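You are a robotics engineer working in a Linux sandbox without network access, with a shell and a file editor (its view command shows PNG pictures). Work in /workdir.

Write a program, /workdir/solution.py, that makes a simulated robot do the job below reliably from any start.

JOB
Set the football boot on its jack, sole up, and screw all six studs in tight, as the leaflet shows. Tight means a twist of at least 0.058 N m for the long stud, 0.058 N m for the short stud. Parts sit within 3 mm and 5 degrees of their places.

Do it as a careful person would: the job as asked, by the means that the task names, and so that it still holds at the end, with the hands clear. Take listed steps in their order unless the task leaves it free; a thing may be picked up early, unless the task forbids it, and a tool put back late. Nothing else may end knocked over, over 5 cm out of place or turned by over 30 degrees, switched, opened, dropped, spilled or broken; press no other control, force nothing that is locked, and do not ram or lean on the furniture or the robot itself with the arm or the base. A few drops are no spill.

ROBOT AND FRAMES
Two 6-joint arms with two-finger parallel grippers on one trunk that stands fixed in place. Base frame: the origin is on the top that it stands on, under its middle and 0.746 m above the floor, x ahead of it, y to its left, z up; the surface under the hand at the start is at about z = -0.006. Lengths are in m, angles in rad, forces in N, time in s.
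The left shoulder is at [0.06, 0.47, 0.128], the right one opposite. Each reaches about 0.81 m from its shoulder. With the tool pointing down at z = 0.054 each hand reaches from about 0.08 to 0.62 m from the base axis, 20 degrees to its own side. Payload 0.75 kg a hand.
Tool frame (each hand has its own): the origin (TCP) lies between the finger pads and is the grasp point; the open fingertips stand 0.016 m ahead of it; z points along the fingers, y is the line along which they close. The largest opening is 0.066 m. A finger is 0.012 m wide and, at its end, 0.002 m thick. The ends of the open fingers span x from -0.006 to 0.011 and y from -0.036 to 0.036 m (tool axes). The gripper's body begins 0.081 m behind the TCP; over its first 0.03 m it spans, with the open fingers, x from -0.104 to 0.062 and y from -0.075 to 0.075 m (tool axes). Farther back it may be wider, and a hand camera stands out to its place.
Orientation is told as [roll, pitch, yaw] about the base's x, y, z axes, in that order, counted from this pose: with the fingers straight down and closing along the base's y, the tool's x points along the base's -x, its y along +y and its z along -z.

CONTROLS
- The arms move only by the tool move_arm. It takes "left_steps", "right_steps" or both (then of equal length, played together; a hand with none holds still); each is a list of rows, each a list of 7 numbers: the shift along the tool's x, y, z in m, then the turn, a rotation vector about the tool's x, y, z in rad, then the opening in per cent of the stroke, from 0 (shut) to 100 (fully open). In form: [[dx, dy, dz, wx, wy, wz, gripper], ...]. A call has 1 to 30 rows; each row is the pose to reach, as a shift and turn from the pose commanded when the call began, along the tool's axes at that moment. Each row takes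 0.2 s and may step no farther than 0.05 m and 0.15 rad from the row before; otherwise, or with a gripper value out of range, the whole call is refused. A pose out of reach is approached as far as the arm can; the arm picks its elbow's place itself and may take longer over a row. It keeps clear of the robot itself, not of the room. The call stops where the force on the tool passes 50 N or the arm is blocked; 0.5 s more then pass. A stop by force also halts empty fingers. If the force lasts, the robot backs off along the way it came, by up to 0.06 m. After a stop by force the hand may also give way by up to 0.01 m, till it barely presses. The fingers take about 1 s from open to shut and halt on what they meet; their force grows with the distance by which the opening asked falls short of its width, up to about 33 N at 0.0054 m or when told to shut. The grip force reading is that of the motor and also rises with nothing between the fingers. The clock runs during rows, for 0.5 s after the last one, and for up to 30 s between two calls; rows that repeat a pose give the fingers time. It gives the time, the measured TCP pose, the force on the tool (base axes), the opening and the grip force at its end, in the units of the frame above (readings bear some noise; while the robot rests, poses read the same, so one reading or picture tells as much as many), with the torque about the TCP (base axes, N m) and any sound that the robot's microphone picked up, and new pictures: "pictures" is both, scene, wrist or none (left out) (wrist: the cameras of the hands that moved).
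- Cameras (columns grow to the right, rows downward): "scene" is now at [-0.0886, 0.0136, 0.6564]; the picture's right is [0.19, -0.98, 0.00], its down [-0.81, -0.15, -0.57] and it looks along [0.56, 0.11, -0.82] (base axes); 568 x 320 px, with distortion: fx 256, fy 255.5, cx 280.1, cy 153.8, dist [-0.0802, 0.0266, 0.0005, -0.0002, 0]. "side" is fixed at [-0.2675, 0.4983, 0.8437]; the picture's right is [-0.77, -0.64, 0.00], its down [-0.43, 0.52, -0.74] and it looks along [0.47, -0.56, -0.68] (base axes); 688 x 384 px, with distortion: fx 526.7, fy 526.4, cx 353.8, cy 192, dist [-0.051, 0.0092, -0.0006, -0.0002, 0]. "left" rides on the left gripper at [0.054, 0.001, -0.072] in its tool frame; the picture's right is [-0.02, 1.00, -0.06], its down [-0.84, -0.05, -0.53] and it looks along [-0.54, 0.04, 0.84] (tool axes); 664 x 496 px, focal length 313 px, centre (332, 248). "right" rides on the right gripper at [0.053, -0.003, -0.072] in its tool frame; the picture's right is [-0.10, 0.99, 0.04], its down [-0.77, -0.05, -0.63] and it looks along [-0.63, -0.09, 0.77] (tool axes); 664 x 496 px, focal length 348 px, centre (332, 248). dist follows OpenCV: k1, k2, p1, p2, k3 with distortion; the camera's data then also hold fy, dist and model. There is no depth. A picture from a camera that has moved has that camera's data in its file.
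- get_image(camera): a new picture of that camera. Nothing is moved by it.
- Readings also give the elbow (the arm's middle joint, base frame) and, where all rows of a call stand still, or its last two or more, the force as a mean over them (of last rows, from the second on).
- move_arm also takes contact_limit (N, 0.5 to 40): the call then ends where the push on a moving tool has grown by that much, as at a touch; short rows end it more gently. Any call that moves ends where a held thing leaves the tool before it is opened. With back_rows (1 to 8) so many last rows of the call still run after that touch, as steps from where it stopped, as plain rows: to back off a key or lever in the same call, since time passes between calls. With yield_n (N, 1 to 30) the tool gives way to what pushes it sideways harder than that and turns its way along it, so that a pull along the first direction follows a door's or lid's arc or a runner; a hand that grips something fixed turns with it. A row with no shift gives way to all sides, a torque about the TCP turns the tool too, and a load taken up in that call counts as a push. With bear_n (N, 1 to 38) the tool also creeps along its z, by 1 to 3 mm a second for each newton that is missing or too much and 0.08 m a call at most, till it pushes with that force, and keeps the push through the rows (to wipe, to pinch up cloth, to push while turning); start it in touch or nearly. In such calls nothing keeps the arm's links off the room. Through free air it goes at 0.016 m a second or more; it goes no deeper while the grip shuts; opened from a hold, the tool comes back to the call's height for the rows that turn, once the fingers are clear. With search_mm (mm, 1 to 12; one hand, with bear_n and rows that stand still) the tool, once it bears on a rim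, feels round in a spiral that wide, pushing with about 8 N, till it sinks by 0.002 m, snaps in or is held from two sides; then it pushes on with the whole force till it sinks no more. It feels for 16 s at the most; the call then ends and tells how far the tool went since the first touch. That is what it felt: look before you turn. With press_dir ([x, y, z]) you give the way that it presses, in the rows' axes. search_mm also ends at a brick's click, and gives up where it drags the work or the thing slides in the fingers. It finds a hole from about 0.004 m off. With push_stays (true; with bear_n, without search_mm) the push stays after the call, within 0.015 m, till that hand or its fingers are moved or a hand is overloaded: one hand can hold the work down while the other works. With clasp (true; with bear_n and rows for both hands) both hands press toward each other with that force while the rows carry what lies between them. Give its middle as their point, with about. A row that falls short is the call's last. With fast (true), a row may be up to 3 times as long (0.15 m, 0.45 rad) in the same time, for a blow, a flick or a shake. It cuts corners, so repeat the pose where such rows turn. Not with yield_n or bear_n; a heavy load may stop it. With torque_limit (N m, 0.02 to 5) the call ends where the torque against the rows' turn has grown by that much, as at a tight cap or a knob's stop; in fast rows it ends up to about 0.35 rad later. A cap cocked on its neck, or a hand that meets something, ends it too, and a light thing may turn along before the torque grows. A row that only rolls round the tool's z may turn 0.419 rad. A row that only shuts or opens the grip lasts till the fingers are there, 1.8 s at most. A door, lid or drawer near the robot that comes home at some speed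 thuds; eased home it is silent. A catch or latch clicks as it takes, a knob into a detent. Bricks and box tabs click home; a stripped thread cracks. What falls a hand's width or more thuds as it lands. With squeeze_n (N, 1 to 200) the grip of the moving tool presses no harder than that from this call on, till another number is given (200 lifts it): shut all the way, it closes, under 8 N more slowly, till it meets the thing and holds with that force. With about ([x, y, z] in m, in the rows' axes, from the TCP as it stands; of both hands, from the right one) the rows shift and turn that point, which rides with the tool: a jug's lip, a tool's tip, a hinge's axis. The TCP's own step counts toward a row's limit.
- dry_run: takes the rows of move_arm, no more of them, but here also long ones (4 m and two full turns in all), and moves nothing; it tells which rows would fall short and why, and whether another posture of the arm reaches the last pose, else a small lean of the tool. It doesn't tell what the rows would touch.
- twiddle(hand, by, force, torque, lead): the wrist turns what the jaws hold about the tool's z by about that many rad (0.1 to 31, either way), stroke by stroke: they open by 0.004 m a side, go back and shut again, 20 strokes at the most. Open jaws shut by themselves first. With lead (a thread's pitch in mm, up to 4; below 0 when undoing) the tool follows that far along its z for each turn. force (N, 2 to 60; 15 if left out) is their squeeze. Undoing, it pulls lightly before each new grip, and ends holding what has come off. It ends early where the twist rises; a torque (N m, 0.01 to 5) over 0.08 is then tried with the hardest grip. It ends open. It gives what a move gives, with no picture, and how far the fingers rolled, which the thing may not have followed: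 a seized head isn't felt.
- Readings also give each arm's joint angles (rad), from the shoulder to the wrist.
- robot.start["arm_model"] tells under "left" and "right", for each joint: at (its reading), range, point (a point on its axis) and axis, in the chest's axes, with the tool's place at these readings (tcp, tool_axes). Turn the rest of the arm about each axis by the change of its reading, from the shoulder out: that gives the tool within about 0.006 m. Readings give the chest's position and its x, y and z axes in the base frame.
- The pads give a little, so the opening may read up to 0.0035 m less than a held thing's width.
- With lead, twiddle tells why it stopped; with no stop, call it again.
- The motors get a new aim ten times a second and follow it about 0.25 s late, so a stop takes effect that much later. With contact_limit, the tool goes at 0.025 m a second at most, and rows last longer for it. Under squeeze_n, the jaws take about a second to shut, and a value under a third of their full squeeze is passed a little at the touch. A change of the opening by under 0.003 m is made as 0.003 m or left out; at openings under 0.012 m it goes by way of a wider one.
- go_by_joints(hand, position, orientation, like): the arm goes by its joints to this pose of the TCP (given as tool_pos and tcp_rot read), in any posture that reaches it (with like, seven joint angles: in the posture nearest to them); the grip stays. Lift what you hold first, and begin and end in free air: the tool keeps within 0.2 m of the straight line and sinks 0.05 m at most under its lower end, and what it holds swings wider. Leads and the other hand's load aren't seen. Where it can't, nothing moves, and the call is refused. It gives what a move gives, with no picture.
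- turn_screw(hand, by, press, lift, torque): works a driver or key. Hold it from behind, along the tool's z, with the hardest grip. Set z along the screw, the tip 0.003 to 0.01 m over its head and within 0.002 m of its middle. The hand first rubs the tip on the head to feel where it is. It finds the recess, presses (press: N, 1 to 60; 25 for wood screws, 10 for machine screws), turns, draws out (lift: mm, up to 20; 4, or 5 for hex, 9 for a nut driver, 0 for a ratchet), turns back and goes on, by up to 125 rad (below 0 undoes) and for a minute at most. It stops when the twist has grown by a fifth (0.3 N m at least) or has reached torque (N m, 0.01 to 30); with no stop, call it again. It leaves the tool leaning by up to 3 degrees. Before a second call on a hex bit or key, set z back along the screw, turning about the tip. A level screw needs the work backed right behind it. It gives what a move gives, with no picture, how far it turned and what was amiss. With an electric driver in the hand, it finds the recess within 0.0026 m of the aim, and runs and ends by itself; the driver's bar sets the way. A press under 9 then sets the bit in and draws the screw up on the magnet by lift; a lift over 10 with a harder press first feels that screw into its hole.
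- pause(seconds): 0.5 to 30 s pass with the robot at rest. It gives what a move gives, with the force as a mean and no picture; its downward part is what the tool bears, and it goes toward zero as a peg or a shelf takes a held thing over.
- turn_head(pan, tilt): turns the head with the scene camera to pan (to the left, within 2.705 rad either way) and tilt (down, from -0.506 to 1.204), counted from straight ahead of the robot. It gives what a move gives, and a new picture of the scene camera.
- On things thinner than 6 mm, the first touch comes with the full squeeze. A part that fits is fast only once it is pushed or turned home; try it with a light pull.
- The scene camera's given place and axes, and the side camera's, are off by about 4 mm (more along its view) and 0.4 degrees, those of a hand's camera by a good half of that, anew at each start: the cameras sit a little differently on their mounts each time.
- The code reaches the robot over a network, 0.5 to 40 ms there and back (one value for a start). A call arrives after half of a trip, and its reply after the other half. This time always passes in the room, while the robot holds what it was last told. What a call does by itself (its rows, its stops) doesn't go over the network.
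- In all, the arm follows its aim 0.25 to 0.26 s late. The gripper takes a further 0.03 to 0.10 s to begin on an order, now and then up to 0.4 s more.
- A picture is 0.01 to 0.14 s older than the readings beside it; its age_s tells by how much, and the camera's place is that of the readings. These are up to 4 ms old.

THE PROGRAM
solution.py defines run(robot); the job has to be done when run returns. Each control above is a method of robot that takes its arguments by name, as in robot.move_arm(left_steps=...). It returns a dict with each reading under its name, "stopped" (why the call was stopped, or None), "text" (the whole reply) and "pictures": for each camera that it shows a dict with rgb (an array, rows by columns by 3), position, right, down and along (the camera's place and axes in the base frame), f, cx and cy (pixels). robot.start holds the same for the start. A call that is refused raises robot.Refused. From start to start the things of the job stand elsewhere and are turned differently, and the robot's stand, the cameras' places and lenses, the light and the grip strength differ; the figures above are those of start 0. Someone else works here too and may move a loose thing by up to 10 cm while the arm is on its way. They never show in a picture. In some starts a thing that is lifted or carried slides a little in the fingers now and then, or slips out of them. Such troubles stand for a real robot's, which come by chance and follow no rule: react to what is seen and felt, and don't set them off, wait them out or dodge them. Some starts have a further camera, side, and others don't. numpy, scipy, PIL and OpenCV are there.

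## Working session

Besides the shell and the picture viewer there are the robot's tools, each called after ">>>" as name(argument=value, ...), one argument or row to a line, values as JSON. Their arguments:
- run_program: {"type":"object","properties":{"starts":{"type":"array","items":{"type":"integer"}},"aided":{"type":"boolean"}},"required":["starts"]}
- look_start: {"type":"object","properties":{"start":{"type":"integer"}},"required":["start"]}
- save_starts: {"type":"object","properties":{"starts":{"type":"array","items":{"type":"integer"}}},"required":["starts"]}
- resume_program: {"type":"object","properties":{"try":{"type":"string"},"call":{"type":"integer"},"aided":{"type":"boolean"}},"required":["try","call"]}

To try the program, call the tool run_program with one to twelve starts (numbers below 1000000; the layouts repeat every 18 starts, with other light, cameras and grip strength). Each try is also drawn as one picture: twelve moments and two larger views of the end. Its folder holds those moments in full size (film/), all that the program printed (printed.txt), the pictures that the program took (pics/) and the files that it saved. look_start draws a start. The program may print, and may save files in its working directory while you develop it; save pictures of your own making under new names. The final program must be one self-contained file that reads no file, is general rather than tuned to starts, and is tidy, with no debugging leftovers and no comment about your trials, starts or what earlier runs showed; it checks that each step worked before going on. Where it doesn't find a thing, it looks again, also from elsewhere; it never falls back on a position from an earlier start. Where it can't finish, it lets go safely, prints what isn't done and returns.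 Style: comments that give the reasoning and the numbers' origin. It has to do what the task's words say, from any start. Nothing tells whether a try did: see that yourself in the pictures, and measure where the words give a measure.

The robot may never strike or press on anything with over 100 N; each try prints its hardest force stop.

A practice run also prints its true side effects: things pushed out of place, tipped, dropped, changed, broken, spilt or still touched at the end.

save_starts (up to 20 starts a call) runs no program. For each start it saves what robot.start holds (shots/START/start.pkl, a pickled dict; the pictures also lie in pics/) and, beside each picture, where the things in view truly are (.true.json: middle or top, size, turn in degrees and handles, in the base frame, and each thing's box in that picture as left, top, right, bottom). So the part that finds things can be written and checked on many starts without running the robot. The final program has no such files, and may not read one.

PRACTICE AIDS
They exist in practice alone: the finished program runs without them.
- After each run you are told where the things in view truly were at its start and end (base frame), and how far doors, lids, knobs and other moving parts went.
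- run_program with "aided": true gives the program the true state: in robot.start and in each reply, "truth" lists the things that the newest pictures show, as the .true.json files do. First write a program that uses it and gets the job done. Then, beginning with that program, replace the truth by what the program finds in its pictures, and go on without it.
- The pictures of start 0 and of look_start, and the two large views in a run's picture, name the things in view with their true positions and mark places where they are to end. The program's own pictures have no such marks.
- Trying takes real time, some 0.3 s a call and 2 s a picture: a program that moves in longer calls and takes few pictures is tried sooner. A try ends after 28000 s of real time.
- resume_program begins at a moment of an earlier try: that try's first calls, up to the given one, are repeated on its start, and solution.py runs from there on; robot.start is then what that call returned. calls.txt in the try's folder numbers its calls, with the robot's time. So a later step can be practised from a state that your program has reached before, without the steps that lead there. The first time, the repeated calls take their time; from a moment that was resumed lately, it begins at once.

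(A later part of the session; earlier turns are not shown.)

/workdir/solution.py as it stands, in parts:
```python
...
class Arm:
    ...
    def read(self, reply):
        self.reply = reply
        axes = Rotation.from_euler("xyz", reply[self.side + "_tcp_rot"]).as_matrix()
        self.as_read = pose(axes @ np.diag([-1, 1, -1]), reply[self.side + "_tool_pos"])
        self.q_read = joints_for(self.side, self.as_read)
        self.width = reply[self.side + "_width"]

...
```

```bash
cd /workdir && ls runs | tail -30 && cat dev/tr.sh dev/l.sh dev/final.py
```

```text
064_start236
064_start237
064_start238
064_start239
064_start240
064_start241
064_start242
064_start243
064_start244
064_start245
065_start244
066_start244
067_start244
068_start244
069_start1
069_start10
069_start7
069_start8
070_start246
070_start247
070_start248
070_start249
070_start250
070_start251
070_start252
070_start253
070_start254
070_start255
070_start261
070_start263
grep -E "TROUBLE|Traceback|Error" /workdir/runs/$1_*/log.txt | sed 's/.*_start//; s/.log.txt//' | cut -c1-120
grep -c LOOSE /workdir/runs/$1_*/log.txt | cut -d: -f2 | tr "\n" " "; echo
grep -c searched /workdir/runs/$1_*/log.txt | sed 's/.*_start//; s/.log.txt//' | tr '\n' ' '
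echo; for d in /workdir/runs/$1_*; do echo -n "${d##*start} "; grep TIGHT $d/log.txt | awk '{printf "%.2f ", $NF}'; echo; done
#!/bin/bash
# l.sh run from to [width]
awk -v a=$2 -v b=$3 '$1>=a && $1<=b' /workdir/runs/$1/log.txt | sed 's/^ *\([0-9]*\) *[0-9]* /\1 /; s/ \+/ /g; s/ sag.*//; s/! move_arm//; s/the right tool went since the first touch/went/' | grep -v " step \| regrip " | cut -c1-${4:-150}
"""Build the final solution.py: src without the dev-only lines; report unused names."""
import ast,glob,re
s=''.join(open(f).read() for f in sorted(glob.glob('/workdir/src/[0-9]*.py')))
s=''.join(l for l in s.splitlines(True) if not re.match(r'\s*(note|checkpoint)\(',l)).rstrip()+'\n'
tree=ast.parse(s); open('/workdir/solution.py','w').write(s)
loads={n.id for n in ast.walk(tree) if isinstance(n,ast.Name) and isinstance(n.ctx,ast.Load)}|{n.attr for n in ast.walk(tree) if isinstance(n,ast.Attribute) and isinstance(n.ctx,ast.Load)}
for f in ast.walk(tree):
    if isinstance(f,(ast.FunctionDef,ast.ClassDef)) and f.name not in loads and f.name not in('run','__init__'): print('unused def',f.name)
    if isinstance(f,ast.Attribute) and isinstance(f.ctx,ast.Store) and f.attr not in loads: print('unused attr',f.attr)
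    if isinstance(f,ast.alias) and (f.asname or f.name) not in loads: print('unused import',f.name)
    if isinstance(f,ast.FunctionDef):
        names=[n for n in ast.walk(f) if isinstance(n,ast.Name)]; used={n.id for n in names if isinstance(n.ctx,ast.Load)}
        for x in ({n.id for n in names}|{a.arg for a in f.args.args})-used-{'_'}: print('unused local',f.name,x)
for n in tree.body:
    if isinstance(n,ast.Assign):
        for x in ast.walk(n.targets[0]):
            if isinstance(x,ast.Name) and x.id not in loads: print('unused global',x.id)
print('lines',s.count('\n'),'longest',max(map(len,s.splitlines())),'.no' in re.findall(r'\.no\b',s),re.findall(r'truth|open\(|tboot',s))
```

```bash
cd /workdir && bash dev/tr.sh 070; for s in 246 252; do echo == $s; grep -n "TIGHT" runs/070_start$s/log.txt | cut -c1-120; done; cat dev/stud.sh
```

```text
246: 165  372 TROUBLE a short stud no longer lies as it was seen
247: 263  479 TROUBLE the fingers have no hold on the standing stud
249: 824 1142 TROUBLE the long stud has fallen out of its socket
250: 163  390 TROUBLE the right arm was stopped in row 4 (right hand): the held thing left the tool; the commanded pose 
252: 257  489 TROUBLE a short stud no longer lies as it was seen
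255: 650  906 TROUBLE a long stud no longer lies as it was seen
263: 146  352 TROUBLE the fingers did not close on the short stud
0 0 0 4 0 2 0 0 0 0 1 1 
246:1 247:1 248:1 249:1 250:2 251:1 252:2 253:1 254:1 255:1 261:1 263:1 
246 5.18 5.17 5.17 5.15 5.19 5.80 
247 6.14 6.07 6.07 6.05 6.18 6.07 
248 6.17 6.16 6.16 6.22 6.18 6.18 
249 5.30 5.27 5.29 5.29 5.28 5.21 
250 5.12 5.16 5.13 5.13 5.13 5.13 
251 6.61 6.63 6.61 6.60 6.63 6.61 
252 6.72 6.70 6.64 7.03 6.70 6.69 
253 5.97 5.98 5.96 5.96 5.96 5.98 
254 5.88 5.86 5.87 5.89 5.86 5.91 
255 5.72 5.72 5.71 5.72 5.73 5.67 
261 6.57 6.56 6.55 6.58 6.59 6.56 
263 4.67 4.69 4.72 4.67 4.67 4.68 
== 246
119: 304  518 TIGHT short 3 5.184
188: 411  631 TIGHT short 0 5.171
250: 524  754 TIGHT short 1 5.168
334: 686  946 TIGHT short 2 5.150
397: 802 1074 TIGHT long 5 5.194
466: 927 1220 TIGHT long 4 5.801
== 252
90: 253  484 TIGHT short 0 6.720
152: 382  622 TIGHT short 2 6.696
217: 496  755 TIGHT short 1 6.640
303: 677  960 TIGHT short 3 7.026
362: 793 1098 TIGHT long 5 6.696
436: 936 1255 TIGHT long 4 6.686
#!/bin/bash
# stud.sh run n [lines]: log of the n-th started stud
awk -v k=$2 '/checkpoint.*started/{n++} n==k' /workdir/runs/$1/log.txt | grep -v "socket\|   !" | cut -c10-170 | sed 's/ \+/ /g; s/ sag.*//' | awk '{if($1=="step") printf "%s/%d ",$3,$4*100; else print "\n"$0}' | grep -v '^$' | head -${3:-40}
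```

```bash
cd /workdir && cat src/86_screw.py
```

```text
# ------------------------------------------------------- screwing a stud in

TIGHT = 0.058               # N m, as the job asks
PITCH = 1.0                 # mm a turn
STROKE = 5 * math.pi / 3    # five flats, so that the fingers meet flats again after going back
SPINNING = 0.024            # the opening that clears the corners


def see_socket(shop, view, socket, more=()):
    """Follow the boot, which has some play on its jack; gives where the socket's mouth is."""
    hiding = Solids(shop.things(boot=False) + [stud.solid() for stud in more])
    boot, fit = track_sole(view, shop.boot, shop.bench.mm, hiding)
    note("socket", view.no, fit, (carry(boot, SOCKETS[socket] * shop.bench.mm) - carry(shop.boot, SOCKETS[socket] * shop.bench.mm)) * 1e3)
    if fit < 0.3:
        shop.seated = False
        raise Trouble("the sole is not to be seen where it should be")
    return boot, carry(boot, SOCKETS[socket] * shop.bench.mm)


def see_held_stud(stud, arm, view):
    """Follow a stud that slides or pivots midway between the fingers; gives its fit."""
    frame = view.tool @ arm.held
    sight = axes_from(frame[:3, 3] - view.eye, view.tool[:3, 1])
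    shifts = [[0.4 * MM], [1.3 * MM], [1.5 * MM]] * sight.T
    turns = np.array([0.15 * frame[:3, 2], 0.08 * view.tool[:3, 1]])

    def best_from(start, shifts, turns):
        return max((stud.refine(view, start @ pose(rot_z(spin)), shifts, turns)
                    for spin in (-0.26, 0, 0, 0.26, 0.52)), key=itemgetter(1))

    # A slide away from the camera shows only in its size, and a tilt hardly at all, as it is
    # seen nearly end on. So each has to earn its place.
    stud.frame, fit = best_from(frame, shifts[:2], turns[:1])
    slid, better = best_from(shift(4.5 * MM * sight[:, 2]) @ frame, shifts, turns[:1])
    note("in hand", view.no, fit, better, (slid - frame)[:3, 3] @ sight * 1e3, stud)
    if better > fit + 0.03 and (slid - frame)[:3, 3] @ sight[:, 2] > 2 * MM:
        stud.frame, fit = slid, better
    tilted, better = stud.refine(view, stud.frame, shifts[:2], turns)
    if better > fit + 0.03:
        stud.frame, fit = tilted, better
    note("  so", fit, better, (stud.frame - frame)[:3, 3] @ sight * 1e3, turn_of(inverse(frame) @ stud.frame))
    arm.hold(inverse(view.tool) @ stud.frame, stud.balls())
    return fit


def see_mouth(shop, arm, socket):
    """The socket's mouth and the line of sight to it, while the held stud may rock the boot."""
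    view, stud = shop.picture(arm), shop.in_hand
    see_held_stud(stud, arm, view)
    boot, middle = see_socket(shop, view, socket, [stud])[0], SOCKETS[socket] * stud.mm
    points, ways = seen_edges(view, boot, stud.mm, Solids(shop.things(boot=False) + [stud.solid()]))
    spread = [1.5 * MM] * 3 + [0.025] * 3
    mouth = max((close_in(view, start @ shift(middle), (points - middle, ways), np.zeros(6), spread)
                 for start in [boot, shop.boot] * 3), key=itemgetter(1))[0][:3, 3]
    return mouth, unit(mouth - view.eye)


def is_caught(shop, arm, socket):
    """Push the stud toward the toe, where pin and cradle hold the boot back. It is loose only
    if it gives way lightly and is seen to leave the socket behind.

    Only what shows across the line of sight counts, as depth is seen ten times less well.
    """
    stud, pressing, tool, way = shop.in_hand, arm.command, arm.tool, shop.boot[:3, 0]
    mouth, sight = see_mouth(shop, arm, socket)
    miss, before = mouth - carry(stud.frame, TIP * stud.mm * UP), mouth - stud.place
    note("caught?", miss @ axes_from(sight, UP) * 1e3, miss * 1e3, sight, arm)
    # Sliding reads up to 12 N, friction included, and from 15 N on the heel is levered up.
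    # Only a tip that looks off its socket is worth a harder push.
    limit = 12 + 2 * min(4, length(np.cross(miss, sight)) / MM)
    for push in np.arange(4, 9, 1.5) * MM:
        arm.line(shift(push * way + MM * UP) @ tool, 0.002, free=False)
        pushed, resisted = (arm.tool - tool)[:3] @ arm.held[:, 3] @ way, arm.force(way) > limit
        note("   push", push * 1e3, pushed * 1e3, (arm.tool - tool)[:3, 3] @ shop.boot[:3, :3] * 1e3, arm)
        if resisted or pushed > 5.5 * MM:
            break
    if resisted or pushed < 4.5 * MM or length(
            np.cross(see_mouth(shop, arm, socket)[0] - stud.place - before, sight)) < 3.5 * MM:
        arm.send([pressing] * 2)
        return True
    note("LOOSE", socket)
    if miss[2] < -2 * MM:
        # The tip was bearing on the boss, so it lies farther along the line of sight than thought.
        arm.hold(shift(sight @ tool[:3, :3] * miss[2] / sight[2]) @ arm.held, stud.balls())
    return False


def start_stud(shop, arm, socket):
    """Stand the held stud in a socket, turn it till the thread has caught it, and let go."""
    stud, solids = shop.in_hand, Solids(shop.things())
    # The socket's lead-in takes a tip that is a millimetre or two off; later tries go round.
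    for aside in np.vstack([np.zeros((2, 3)), ring(1.5 * MM, 0, 3)]):
        cost, spin = best_spin(shop, arm, socket, inverse(arm.held), solids)
        if cost == math.inf:        # the room that was planned is there to be used up
            cost, spin = best_spin(shop, arm, socket, inverse(arm.held), solids, 0.05)
        if cost == math.inf:
            break
        arm.travel(peeking(arm.placing(stud_in(shop, socket, spin))))
        view = shop.picture(arm)
        if see_held_stud(stud, arm, view) < 0.28:       # it fits by 0.33 to 0.5 where it belongs
            raise Trouble(f"the {stud.kind} stud sits badly in the fingers")
        shop.boot, mouth = see_socket(shop, view, socket, [stud])
        spin = min(spin + np.arange(-1, 1, 0.05), key=lambda spin: length(
            turn_of(inverse(stud.frame) @ stud_in(shop, socket, spin))))
        tool = shift(aside) @ arm.placing(stud_in(shop, socket, spin))
        tip = carry(arm.held, TIP * stud.mm * UP)
        arm.line(raised(tool, 0.016), 0.008)
        arm.line(raised(tool, 0.007), 0.003)
        miss = arm.settle(raised(tool, 0.004), tip, 0.6 * MM, MM)
        # Straight down from the pose that was reached, so that no joint has to turn back. The
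        # mouth's height is known to 2 mm; the soft arm turns the rest into a few newtons.
        down = raised(arm.tool, miss[2] - 0.009)
        turned = pose(rot_z(-CATCH), mouth) @ shift(-mouth) @ down
        caught = True       # in doubt, let go: a caught stud would lift the boot off its jack
        try:
            arm.line(down, 0.0015, free=False)
            note("down", miss * 1e3, (carry(arm.tool, tip) - mouth) * 1e3, arm)
            arm.through(straight(down, turned, 1, 0.04), free=False)
            caught = is_caught(shop, arm, socket)
        finally:
            if caught:
                stud.frame, stud.socket = stud_in(shop, socket, spin - CATCH), socket
                shop.studs.append(stud)
                shop.in_hand = None
                arm.grip(ASTRIDE)
                arm.line(raised(backed(arm.tool, 0.01), 0.02), 0.006)
        if caught:
            return
        # Straight up: turning back down here could let the thread take after all.
        arm.line(raised(arm.tool, HOVER), 0.006, free=False)
    raise Trouble(f"the thread does not catch the {stud.kind} stud")


def at_roll(arm, tool, angle):
    """The same tool pose, but with the last joint at this angle."""
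    return tool @ pose(rot_z(angle - joints_for(arm.side, tool)[5]))


def over(arm, stud, height):
    """The tool along a standing stud with its fingertips at this height over the stud's middle.
    At the very end of its reach it leans a little toward the shoulder, which the pads take up."""
    hinge = unit(np.cross(stud.place - SHOULDER[arm.side], UP))
    for lean in np.linspace(0, 0.07, 15):
        tool = backed(pose(turn(lean * hinge) @ stud.frame[:3, :3] * [1, -1, -1], stud.place), 0.016)
        if joints_for(arm.side, raised(tool, 0.02))[2] > LOWEST[2]:
            break
    return raised(tool, height)


def turning_arm(shop, stud):
    solids, balls = Solids(shop.furniture()), padded(hand_balls(SPINNING), 0.05)
    choice = cheapest((arm.effort([at_roll(arm, over(arm, stud, height), angle) for height in (0, 0.02)
                                   for angle in np.linspace(-2.3, 2.3, 7)], solids, balls)
                       + 20 * angle_between(over(arm, stud, 0)[:3, 2], -UP)
                       + length(arm.tool[:3, 3] - stud.place), arm) for arm in shop.arms)
    if choice is None:
        raise Trouble("neither hand has room to turn over a stud")
    choice[0].other.park()
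    return choice[0]


def from_both_sides(shop, stud, arm):
    first = 0.6 if arm.q[5] > -1 else -2.4
    arm.travel(at_roll(arm, over(arm, stud, DOME[stud.kind][1] * stud.mm + 0.008), first), OPEN)
    view = shop.picture(arm)
    arm.roll(-3 if first > 0 else 3)
    return view, shop.picture(arm)


def see_standing_stud(shop, stud, views):
    """Measure the stud in two opposite views; gives the gap that is left under its flange."""
    boots, mouths = zip(*(see_socket(shop, view, stud.socket) for view in views))
    mouth = np.mean(mouths, 0)
    shop.boot = shift(mouth - mouths[1]) @ boots[1]
    for view, seen in zip(views, mouths):       # so that the cameras' errors cancel
        view.camera = shift(mouth - seen) @ view.camera
    insert = shop.boot @ shift(SOCKETS[stud.socket] * stud.mm)
    # An empty insert's rim fits by 0.8; with a stud over it, by 0.3 at the most.
    if find_shape(views[0], insert, outline(ring(INSERT * stud.mm), 0.6 * MM), 2)[1] > 0.55:
        shop.studs.remove(stud)
        raise Trouble(f"the {stud.kind} stud has fallen out of its socket")
    trials = []
    for spin, sunk in itertools.product(np.radians(np.arange(0, 60, 10)), np.arange(-1, 7, 1.5) * MM):
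        frame = raised(stud_in(shop, stud.socket, spin), -sunk)
        trials.append((sum(stud.scorer(view, frame, MM)(frame[None])[0] for view in views), frame))
    fits = max(([stud.refine(view, frame, 0.6 * MM * LEVEL, 0.08 * UP[None]) for view in views]
                for _, frame in sorted(trials, key=itemgetter(0))[-3:]),
               key=lambda pair: pair[0][1] + pair[1][1])
    stud.frame = pose(between(fits[0][0], fits[1][0], 0.5)[:3, :3],
                      crossing(views, [frame[:3, 3] for frame, _ in fits]))
    gap = stud.place[2] + FOOT * stud.mm - mouth[2]
    note("standing", views[0].no, fits[0][1], fits[1][1], (stud.place - mouth) * 1e3, "gap", gap * 1e3, turn_of(inverse(fits[0][0]) @ fits[1][0])[2], stud)
    # Orange fits by 0.6 in each view; silver mirrors the white sole and may reach only half that.
    if fits[0][1] + fits[1][1] < (0.75 if stud.kind == "short" else 0.43):
        shop.lose(stud)
        raise Trouble(f"the {stud.kind} stud does not stand in its socket")
    return gap


def check_hold(arm):
    # The hexagon reads 13 to 16.5 mm between the pads, the boss under it 17.4 and more.
    if arm.reply["stopped"] or not 0.012 < arm.width < 0.0172:
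        raise Trouble("the fingers have no hold on the standing stud")


def regrip(arm, tool, squeeze):
    """Open, roll back by whole flats, make good the arm's drift and shut again."""
    if not arm.opening:
        arm.grip(SPINNING)
        arm.roll(-math.floor((arm.q[5] + STROKE / 2 + 0.1) / (math.pi / 3)) * math.pi / 3)
    arm.settle(at_roll(arm, tool, arm.q[5]), 0.012 * UP, 1.2 * MM, MM, 3)
    arm.grip(0, squeeze)
    note("regrip", (arm.tool - tool)[:3, 3] * 1e3, arm)
    check_hold(arm)


def turn_stud(stud, arm, by):
    """Turn it on by this angle; gives the twist that is read at the end."""
    stud.turns += by / (2 * math.pi)
    arm.roll(by)
    check_hold(arm)
    return arm.twist()


def run_down(stud, arm, tool, goal):
    """Spin a stud in by whole strokes, with a light grip, till it has made so many turns."""
    while stud.turns < goal - 0.1:
        regrip(arm, tool, 10)
        turn_stud(stud, arm, min(2 * math.pi * (goal - stud.turns), STROKE / 2 - arm.q[5]))


def pull_tight(stud, arm, tool):
    """Turn in small steps till the stud has stopped and holds the twist that is asked.

    The twist counts from that of the free steps, which is the joint's friction. Fingertips that
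    rub on the boss add up to 0.18 N m more. But only a stud that has stopped prises the fingers
    apart, which takes 0.14 N m at the least: 20 N on corners that are 7 mm off line.
    """
    rubs = 0
    for _ in range(8):
        regrip(arm, raised(tool, MM if rubs == 8 else 0), 20)
        narrowest, stiff, rubs = arm.width, False, 0
        # The seat is met at once. A twist that stays up for half a radian is rubbing, which
        # could pass for the seat, so the fingers go on from higher up.
        while arm.q[5] < STROKE / 2 - 0.2 and rubs < 8:
            friction = np.median(arm.free_twists)
            # Half a radian past the stop, the fingers would walk off the hexagon.
            twist = turn_stud(stud, arm, 0.06 if stiff else 0.2) - friction
            note("  step", int(stiff), "%.1f %.2f" % (arm.width * 1e3, arm.twist()))
            narrowest = min(narrowest, arm.width)
            needed = TIGHT if arm.width > narrowest + 0.45 * MM else TIGHT + 0.18
            if twist > needed:
                # One reading is good to 0.025 N m only.
                twist = np.mean([turn_stud(stud, arm, 0.01) for _ in range(3)]) - friction
                note("  readings", twist, needed, friction, stud.turns)
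                if twist > needed + 0.03:
                    return
            stiff = twist > 0.08 or needed == TIGHT
            rubs += stiff and needed > TIGHT
            arm.free_twists += [] if stiff else [twist + friction]
    raise Trouble(f"a {stud.kind} stud turns without getting tight")


def tighten(shop, stud):
    arm = turning_arm(shop, stud)
    gap = see_standing_stud(shop, stud, from_both_sides(shop, stud, arm))
    # The fingertips stay 3 mm over the boss, and the hexagon sinks between them.
    tool = over(arm, stud, FOOT * stud.mm - gap + 3 * MM)
    roll = (joints_for(arm.side, tool)[5] + STROKE / 2) % (math.pi / 3) - STROKE / 2
    tool = at_roll(arm, tool, roll)
    arm.opening = SPINNING
    arm.roll(roll - arm.q[5])
    arm.settle(raised(tool, gap + 0.02), 0.012 * UP, along=4 * MM)
    arm.line(raised(tool, 0.002), 0.005)
    # Whole strokes must end short of the seat. The gap may read a millimetre too wide, but all
    # studs of a set take the same number of turns, to within a third of one.
    usual = min((other.turns - 0.5 for other in shop.studs if other.tight), default=math.inf)
    first_go = not stud.turns
    try:
        run_down(stud, arm, tool, min(usual, stud.turns + gap / stud.mm / PITCH
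                                      - (0.6 if usual < math.inf else 1.5)))
        pull_tight(stud, arm, tool)
    finally:
        arm.grip(ASTRIDE)
        arm.line(raised(arm.tool, HOVER), 0.006)
    gap = see_standing_stud(shop, stud, from_both_sides(shop, stud, arm))
    if gap > 1.6 * MM and stud.turns < usual:
        raise Trouble(f"a {stud.kind} stud binds {gap / MM:.1f} mm above its seat")
    if first_go and stud.turns < usual + 0.3 < math.inf:        # worth a second pull
        raise Trouble(f"a {stud.kind} stud stops sooner than the others")
    stud.tight = True
    note("TIGHT", stud.kind, stud.socket, stud.turns)


def fetch_stud(shop, kind):
    """Stand one more stud of this kind in its socket, or at least bring one nearer to that."""
    loose = [stud for stud in shop.studs if stud.kind == kind and stud.socket is None]
    empty = [socket for socket, wanted in enumerate(KINDS)
             if wanted == kind and all(stud.socket != socket for stud in shop.studs)]
    plan = cheapest(plan for stud in loose if count_near(stud.place, shop.misses) % 4 < 2
                    for plan in direct_plans(shop, stud, empty))
    if plan:
        stud, arm, grip, socket = plan
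        note("plan", arm.side, socket, "slant", math.degrees(math.acos(-grip[2, 2])))
        pick_stud(shop, stud, arm, grip)
        start_stud(shop, arm, socket)
    elif not any(move_stud(shop, stud) for stud in loose):
        for stud in loose:      # what seems out of all reach may have been seen wrongly
            shop.lose(stud)
        find_missing(shop)


def fit_stud(shop, kind):
    """Get one more stud of this kind in tight, going on from wherever it is."""
    if not shop.seated:
        mount_boot(shop)
    for _ in range(4):          # enough to find one, move it, start it and tighten it
        for stud in shop.studs:
            if stud.socket is not None and not stud.tight:
                checkpoint(shop, "started")
                return tighten(shop, stud)
        fetch_stud(shop, kind)
    raise Trouble(f"no {kind} stud lies within reach")
```

```bash
cd /workdir && sed -n 425,466p runs/070_start246/log.txt | cut -c1-150 | sed 's/ \+/ /g; s/ sag.*//' ; echo ======; sed -n 262,303p runs/070_start252/log.txt | cut -c1-150 | sed 's/ \+/ /g; s/ sag.*//'
```

```text
 878 1176 step 0 13.6 0.10
 879 1177 step 0 13.6 0.11
 880 1178 step 0 13.6 0.10
 881 1179 step 0 13.6 0.09
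 882 1180 step 0 13.6 0.11
 883 1181 step 0 13.6 0.12
 884 1182 step 0 13.6 0.08
 885 1183 step 0 13.6 0.10
 886 1183 step 0 13.6 0.10
 887 1184 step 0 13.6 0.10
 888 1185 step 0 13.6 0.11
 889 1186 step 0 13.6 0.10
 890 1187 step 0 13.6 0.12
 891 1188 step 0 13.6 0.11
 892 1189 step 0 13.6 0.11
 893 1190 step 0 13.6 0.15
 894 1191 step 0 13.6 0.11
 895 1192 step 0 13.6 0.17
 896 1192 step 0 13.6 0.19
 897 1193 step 0 13.6 0.18
 898 1194 step 0 13.6 0.10
 899 1195 step 0 13.6 0.15
 903 1199 regrip [-1.12 -0.51 -0.61] w13.6 g20 F[-0.6 1.4 -0.6] T[-0.1 -0.13 -0.01]
 904 1200 step 0 13.6 0.08
 905 1201 step 0 13.6 0.07
 906 1202 step 0 13.6 0.07
 907 1203 step 0 13.6 0.09
 908 1203 step 0 13.6 0.05
 909 1204 step 0 13.6 0.06
 910 1205 step 0 13.6 0.09
 911 1206 step 0 13.3 0.07
 912 1207 step 0 13.3 0.06
 913 1208 step 0 13.6 0.08
 914 1209 step 0 13.6 0.09
 915 1210 step 0 13.6 0.12
 916 1211 step 0 13.6 0.13
 917 1212 step 0 14.3 0.39
 920 1214 readings 0.327 0.058 0.102 5.801
 927 1220 socket 90 0.690 [-1.04 -1.6 0.48]
 927 1220 socket 91 0.685 [-1.41 0.33 0.22]
 927 1220 standing 90 0.464 0.409 [-0.43 0.19 5.54] gap 0.193 0.134 est y114 t0 | truth None
 927 1220 TIGHT long 4 5.801
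======
 623 912 step 0 13.9 0.14
 624 913 step 0 13.9 0.09
 625 914 step 0 13.9 0.17
 626 915 step 0 13.9 0.14
 627 916 step 0 13.9 0.11
 628 917 step 0 13.9 0.08
 629 918 step 0 13.9 0.17
 630 918 step 0 13.9 0.09
 631 919 step 0 13.9 0.09
 632 920 step 0 13.9 0.14
 633 921 step 0 13.9 0.13
 634 922 step 0 13.9 0.10
 639 927 regrip [ 0.85 0.8 -0.45] w14.3 g16 F[2.2 2.4 0.8] T[-0.03 0.04 0.07]
 640 928 step 0 13.9 0.10
 641 929 step 0 13.9 0.14
 642 930 step 0 13.9 0.11
 643 931 step 0 13.9 0.13
 644 932 step 0 13.9 0.14
 645 933 step 0 13.9 0.14
 646 934 step 0 13.9 0.13
 647 935 step 0 13.9 0.12
 648 935 step 0 13.9 0.13
 649 936 step 0 13.9 0.12
 650 937 step 0 13.9 0.14
 651 938 step 0 13.9 0.09
 652 939 step 0 13.9 0.11
 653 939 step 0 13.9 0.15
 654 940 step 0 13.9 0.10
 655 941 step 0 13.9 0.19
 656 942 step 0 13.9 0.24
 657 943 step 1 13.9 0.25
 658 944 step 1 13.9 0.26
 659 945 step 1 13.9 0.38
 662 947 readings 0.240 0.238 0.128 6.997
 663 948 step 1 14.3 0.40
 666 951 readings 0.250 0.238 0.128 7.012
 667 951 step 1 14.9 0.42
 670 954 readings 0.215 0.058 0.128 7.026
 677 960 socket 75 0.647 [0.18 0.49 0.02]
 677 960 socket 76 0.648 [-0.69 0.54 -0.39]
 677 960 standing 75 0.579 0.662 [ 0.24 -0.37 4.99] gap -0.514 0.019 est y131 t0 | truth None
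 677 960 TIGHT short 3 7.026
```

```bash
cd /workdir && python3 dev/final.py && python3 -c "import ast;ast.parse(open('solution.py').read())" && cp solution.py dev/clean_071.py && grep -n -i -E "start [0-9]|run [0-9]|trial|earlier run|debug|note\(|checkpoint|pickle|imwrite|\.save" solution.py | head -20; grep -n "print(" solution.py
```

```text
lines 2682 longest 109 False []
125:        trials = middle + spread * RANDOM.standard_normal((count, len(best)))
126:        trials[0], trials[1] = best, middle
127:        values = score(trials)
128:        elite = trials[np.argsort(-values)[:max(5, count // 12)]]
1204:        trial = varied(boot, change[None])[0]
1205:        tilt = np.cross(trial[:3, 2], expected[:3, 2])
1206:        return np.r_[(view.project(carry(trial, places)) - pixels).ravel() / 0.4, tilt / lean]
1446:        matchers, trials = [self.matcher(view, 0.014) for view in views], []
1453:                trials.append((fit - 25 * max(0, length(frames[0] - frames[-1]) - 3 * MM), frames[0]))
1454:        fit, frame = max(trials, key=itemgetter(0))
1455:        rival = max(value for value, other in trials if angle_between(other[:3, 2], frame[:3, 2]) > 0.4)
2467:    trials = []
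2470:        trials.append((sum(stud.scorer(view, frame, MM)(frame[None])[0] for view in views), frame))
2472:                for _, frame in sorted(trials, key=itemgetter(0))[-3:]),
2673:        print("Done: the boot sits on its jack and all six studs are tight.")
2675:        print(f"Not done, because {trouble}: the boot is {'' if shop.seated else 'not '}on its jack, "
2682:            print(f"The {arm.side} hand is not clear, because {trouble}.")
```

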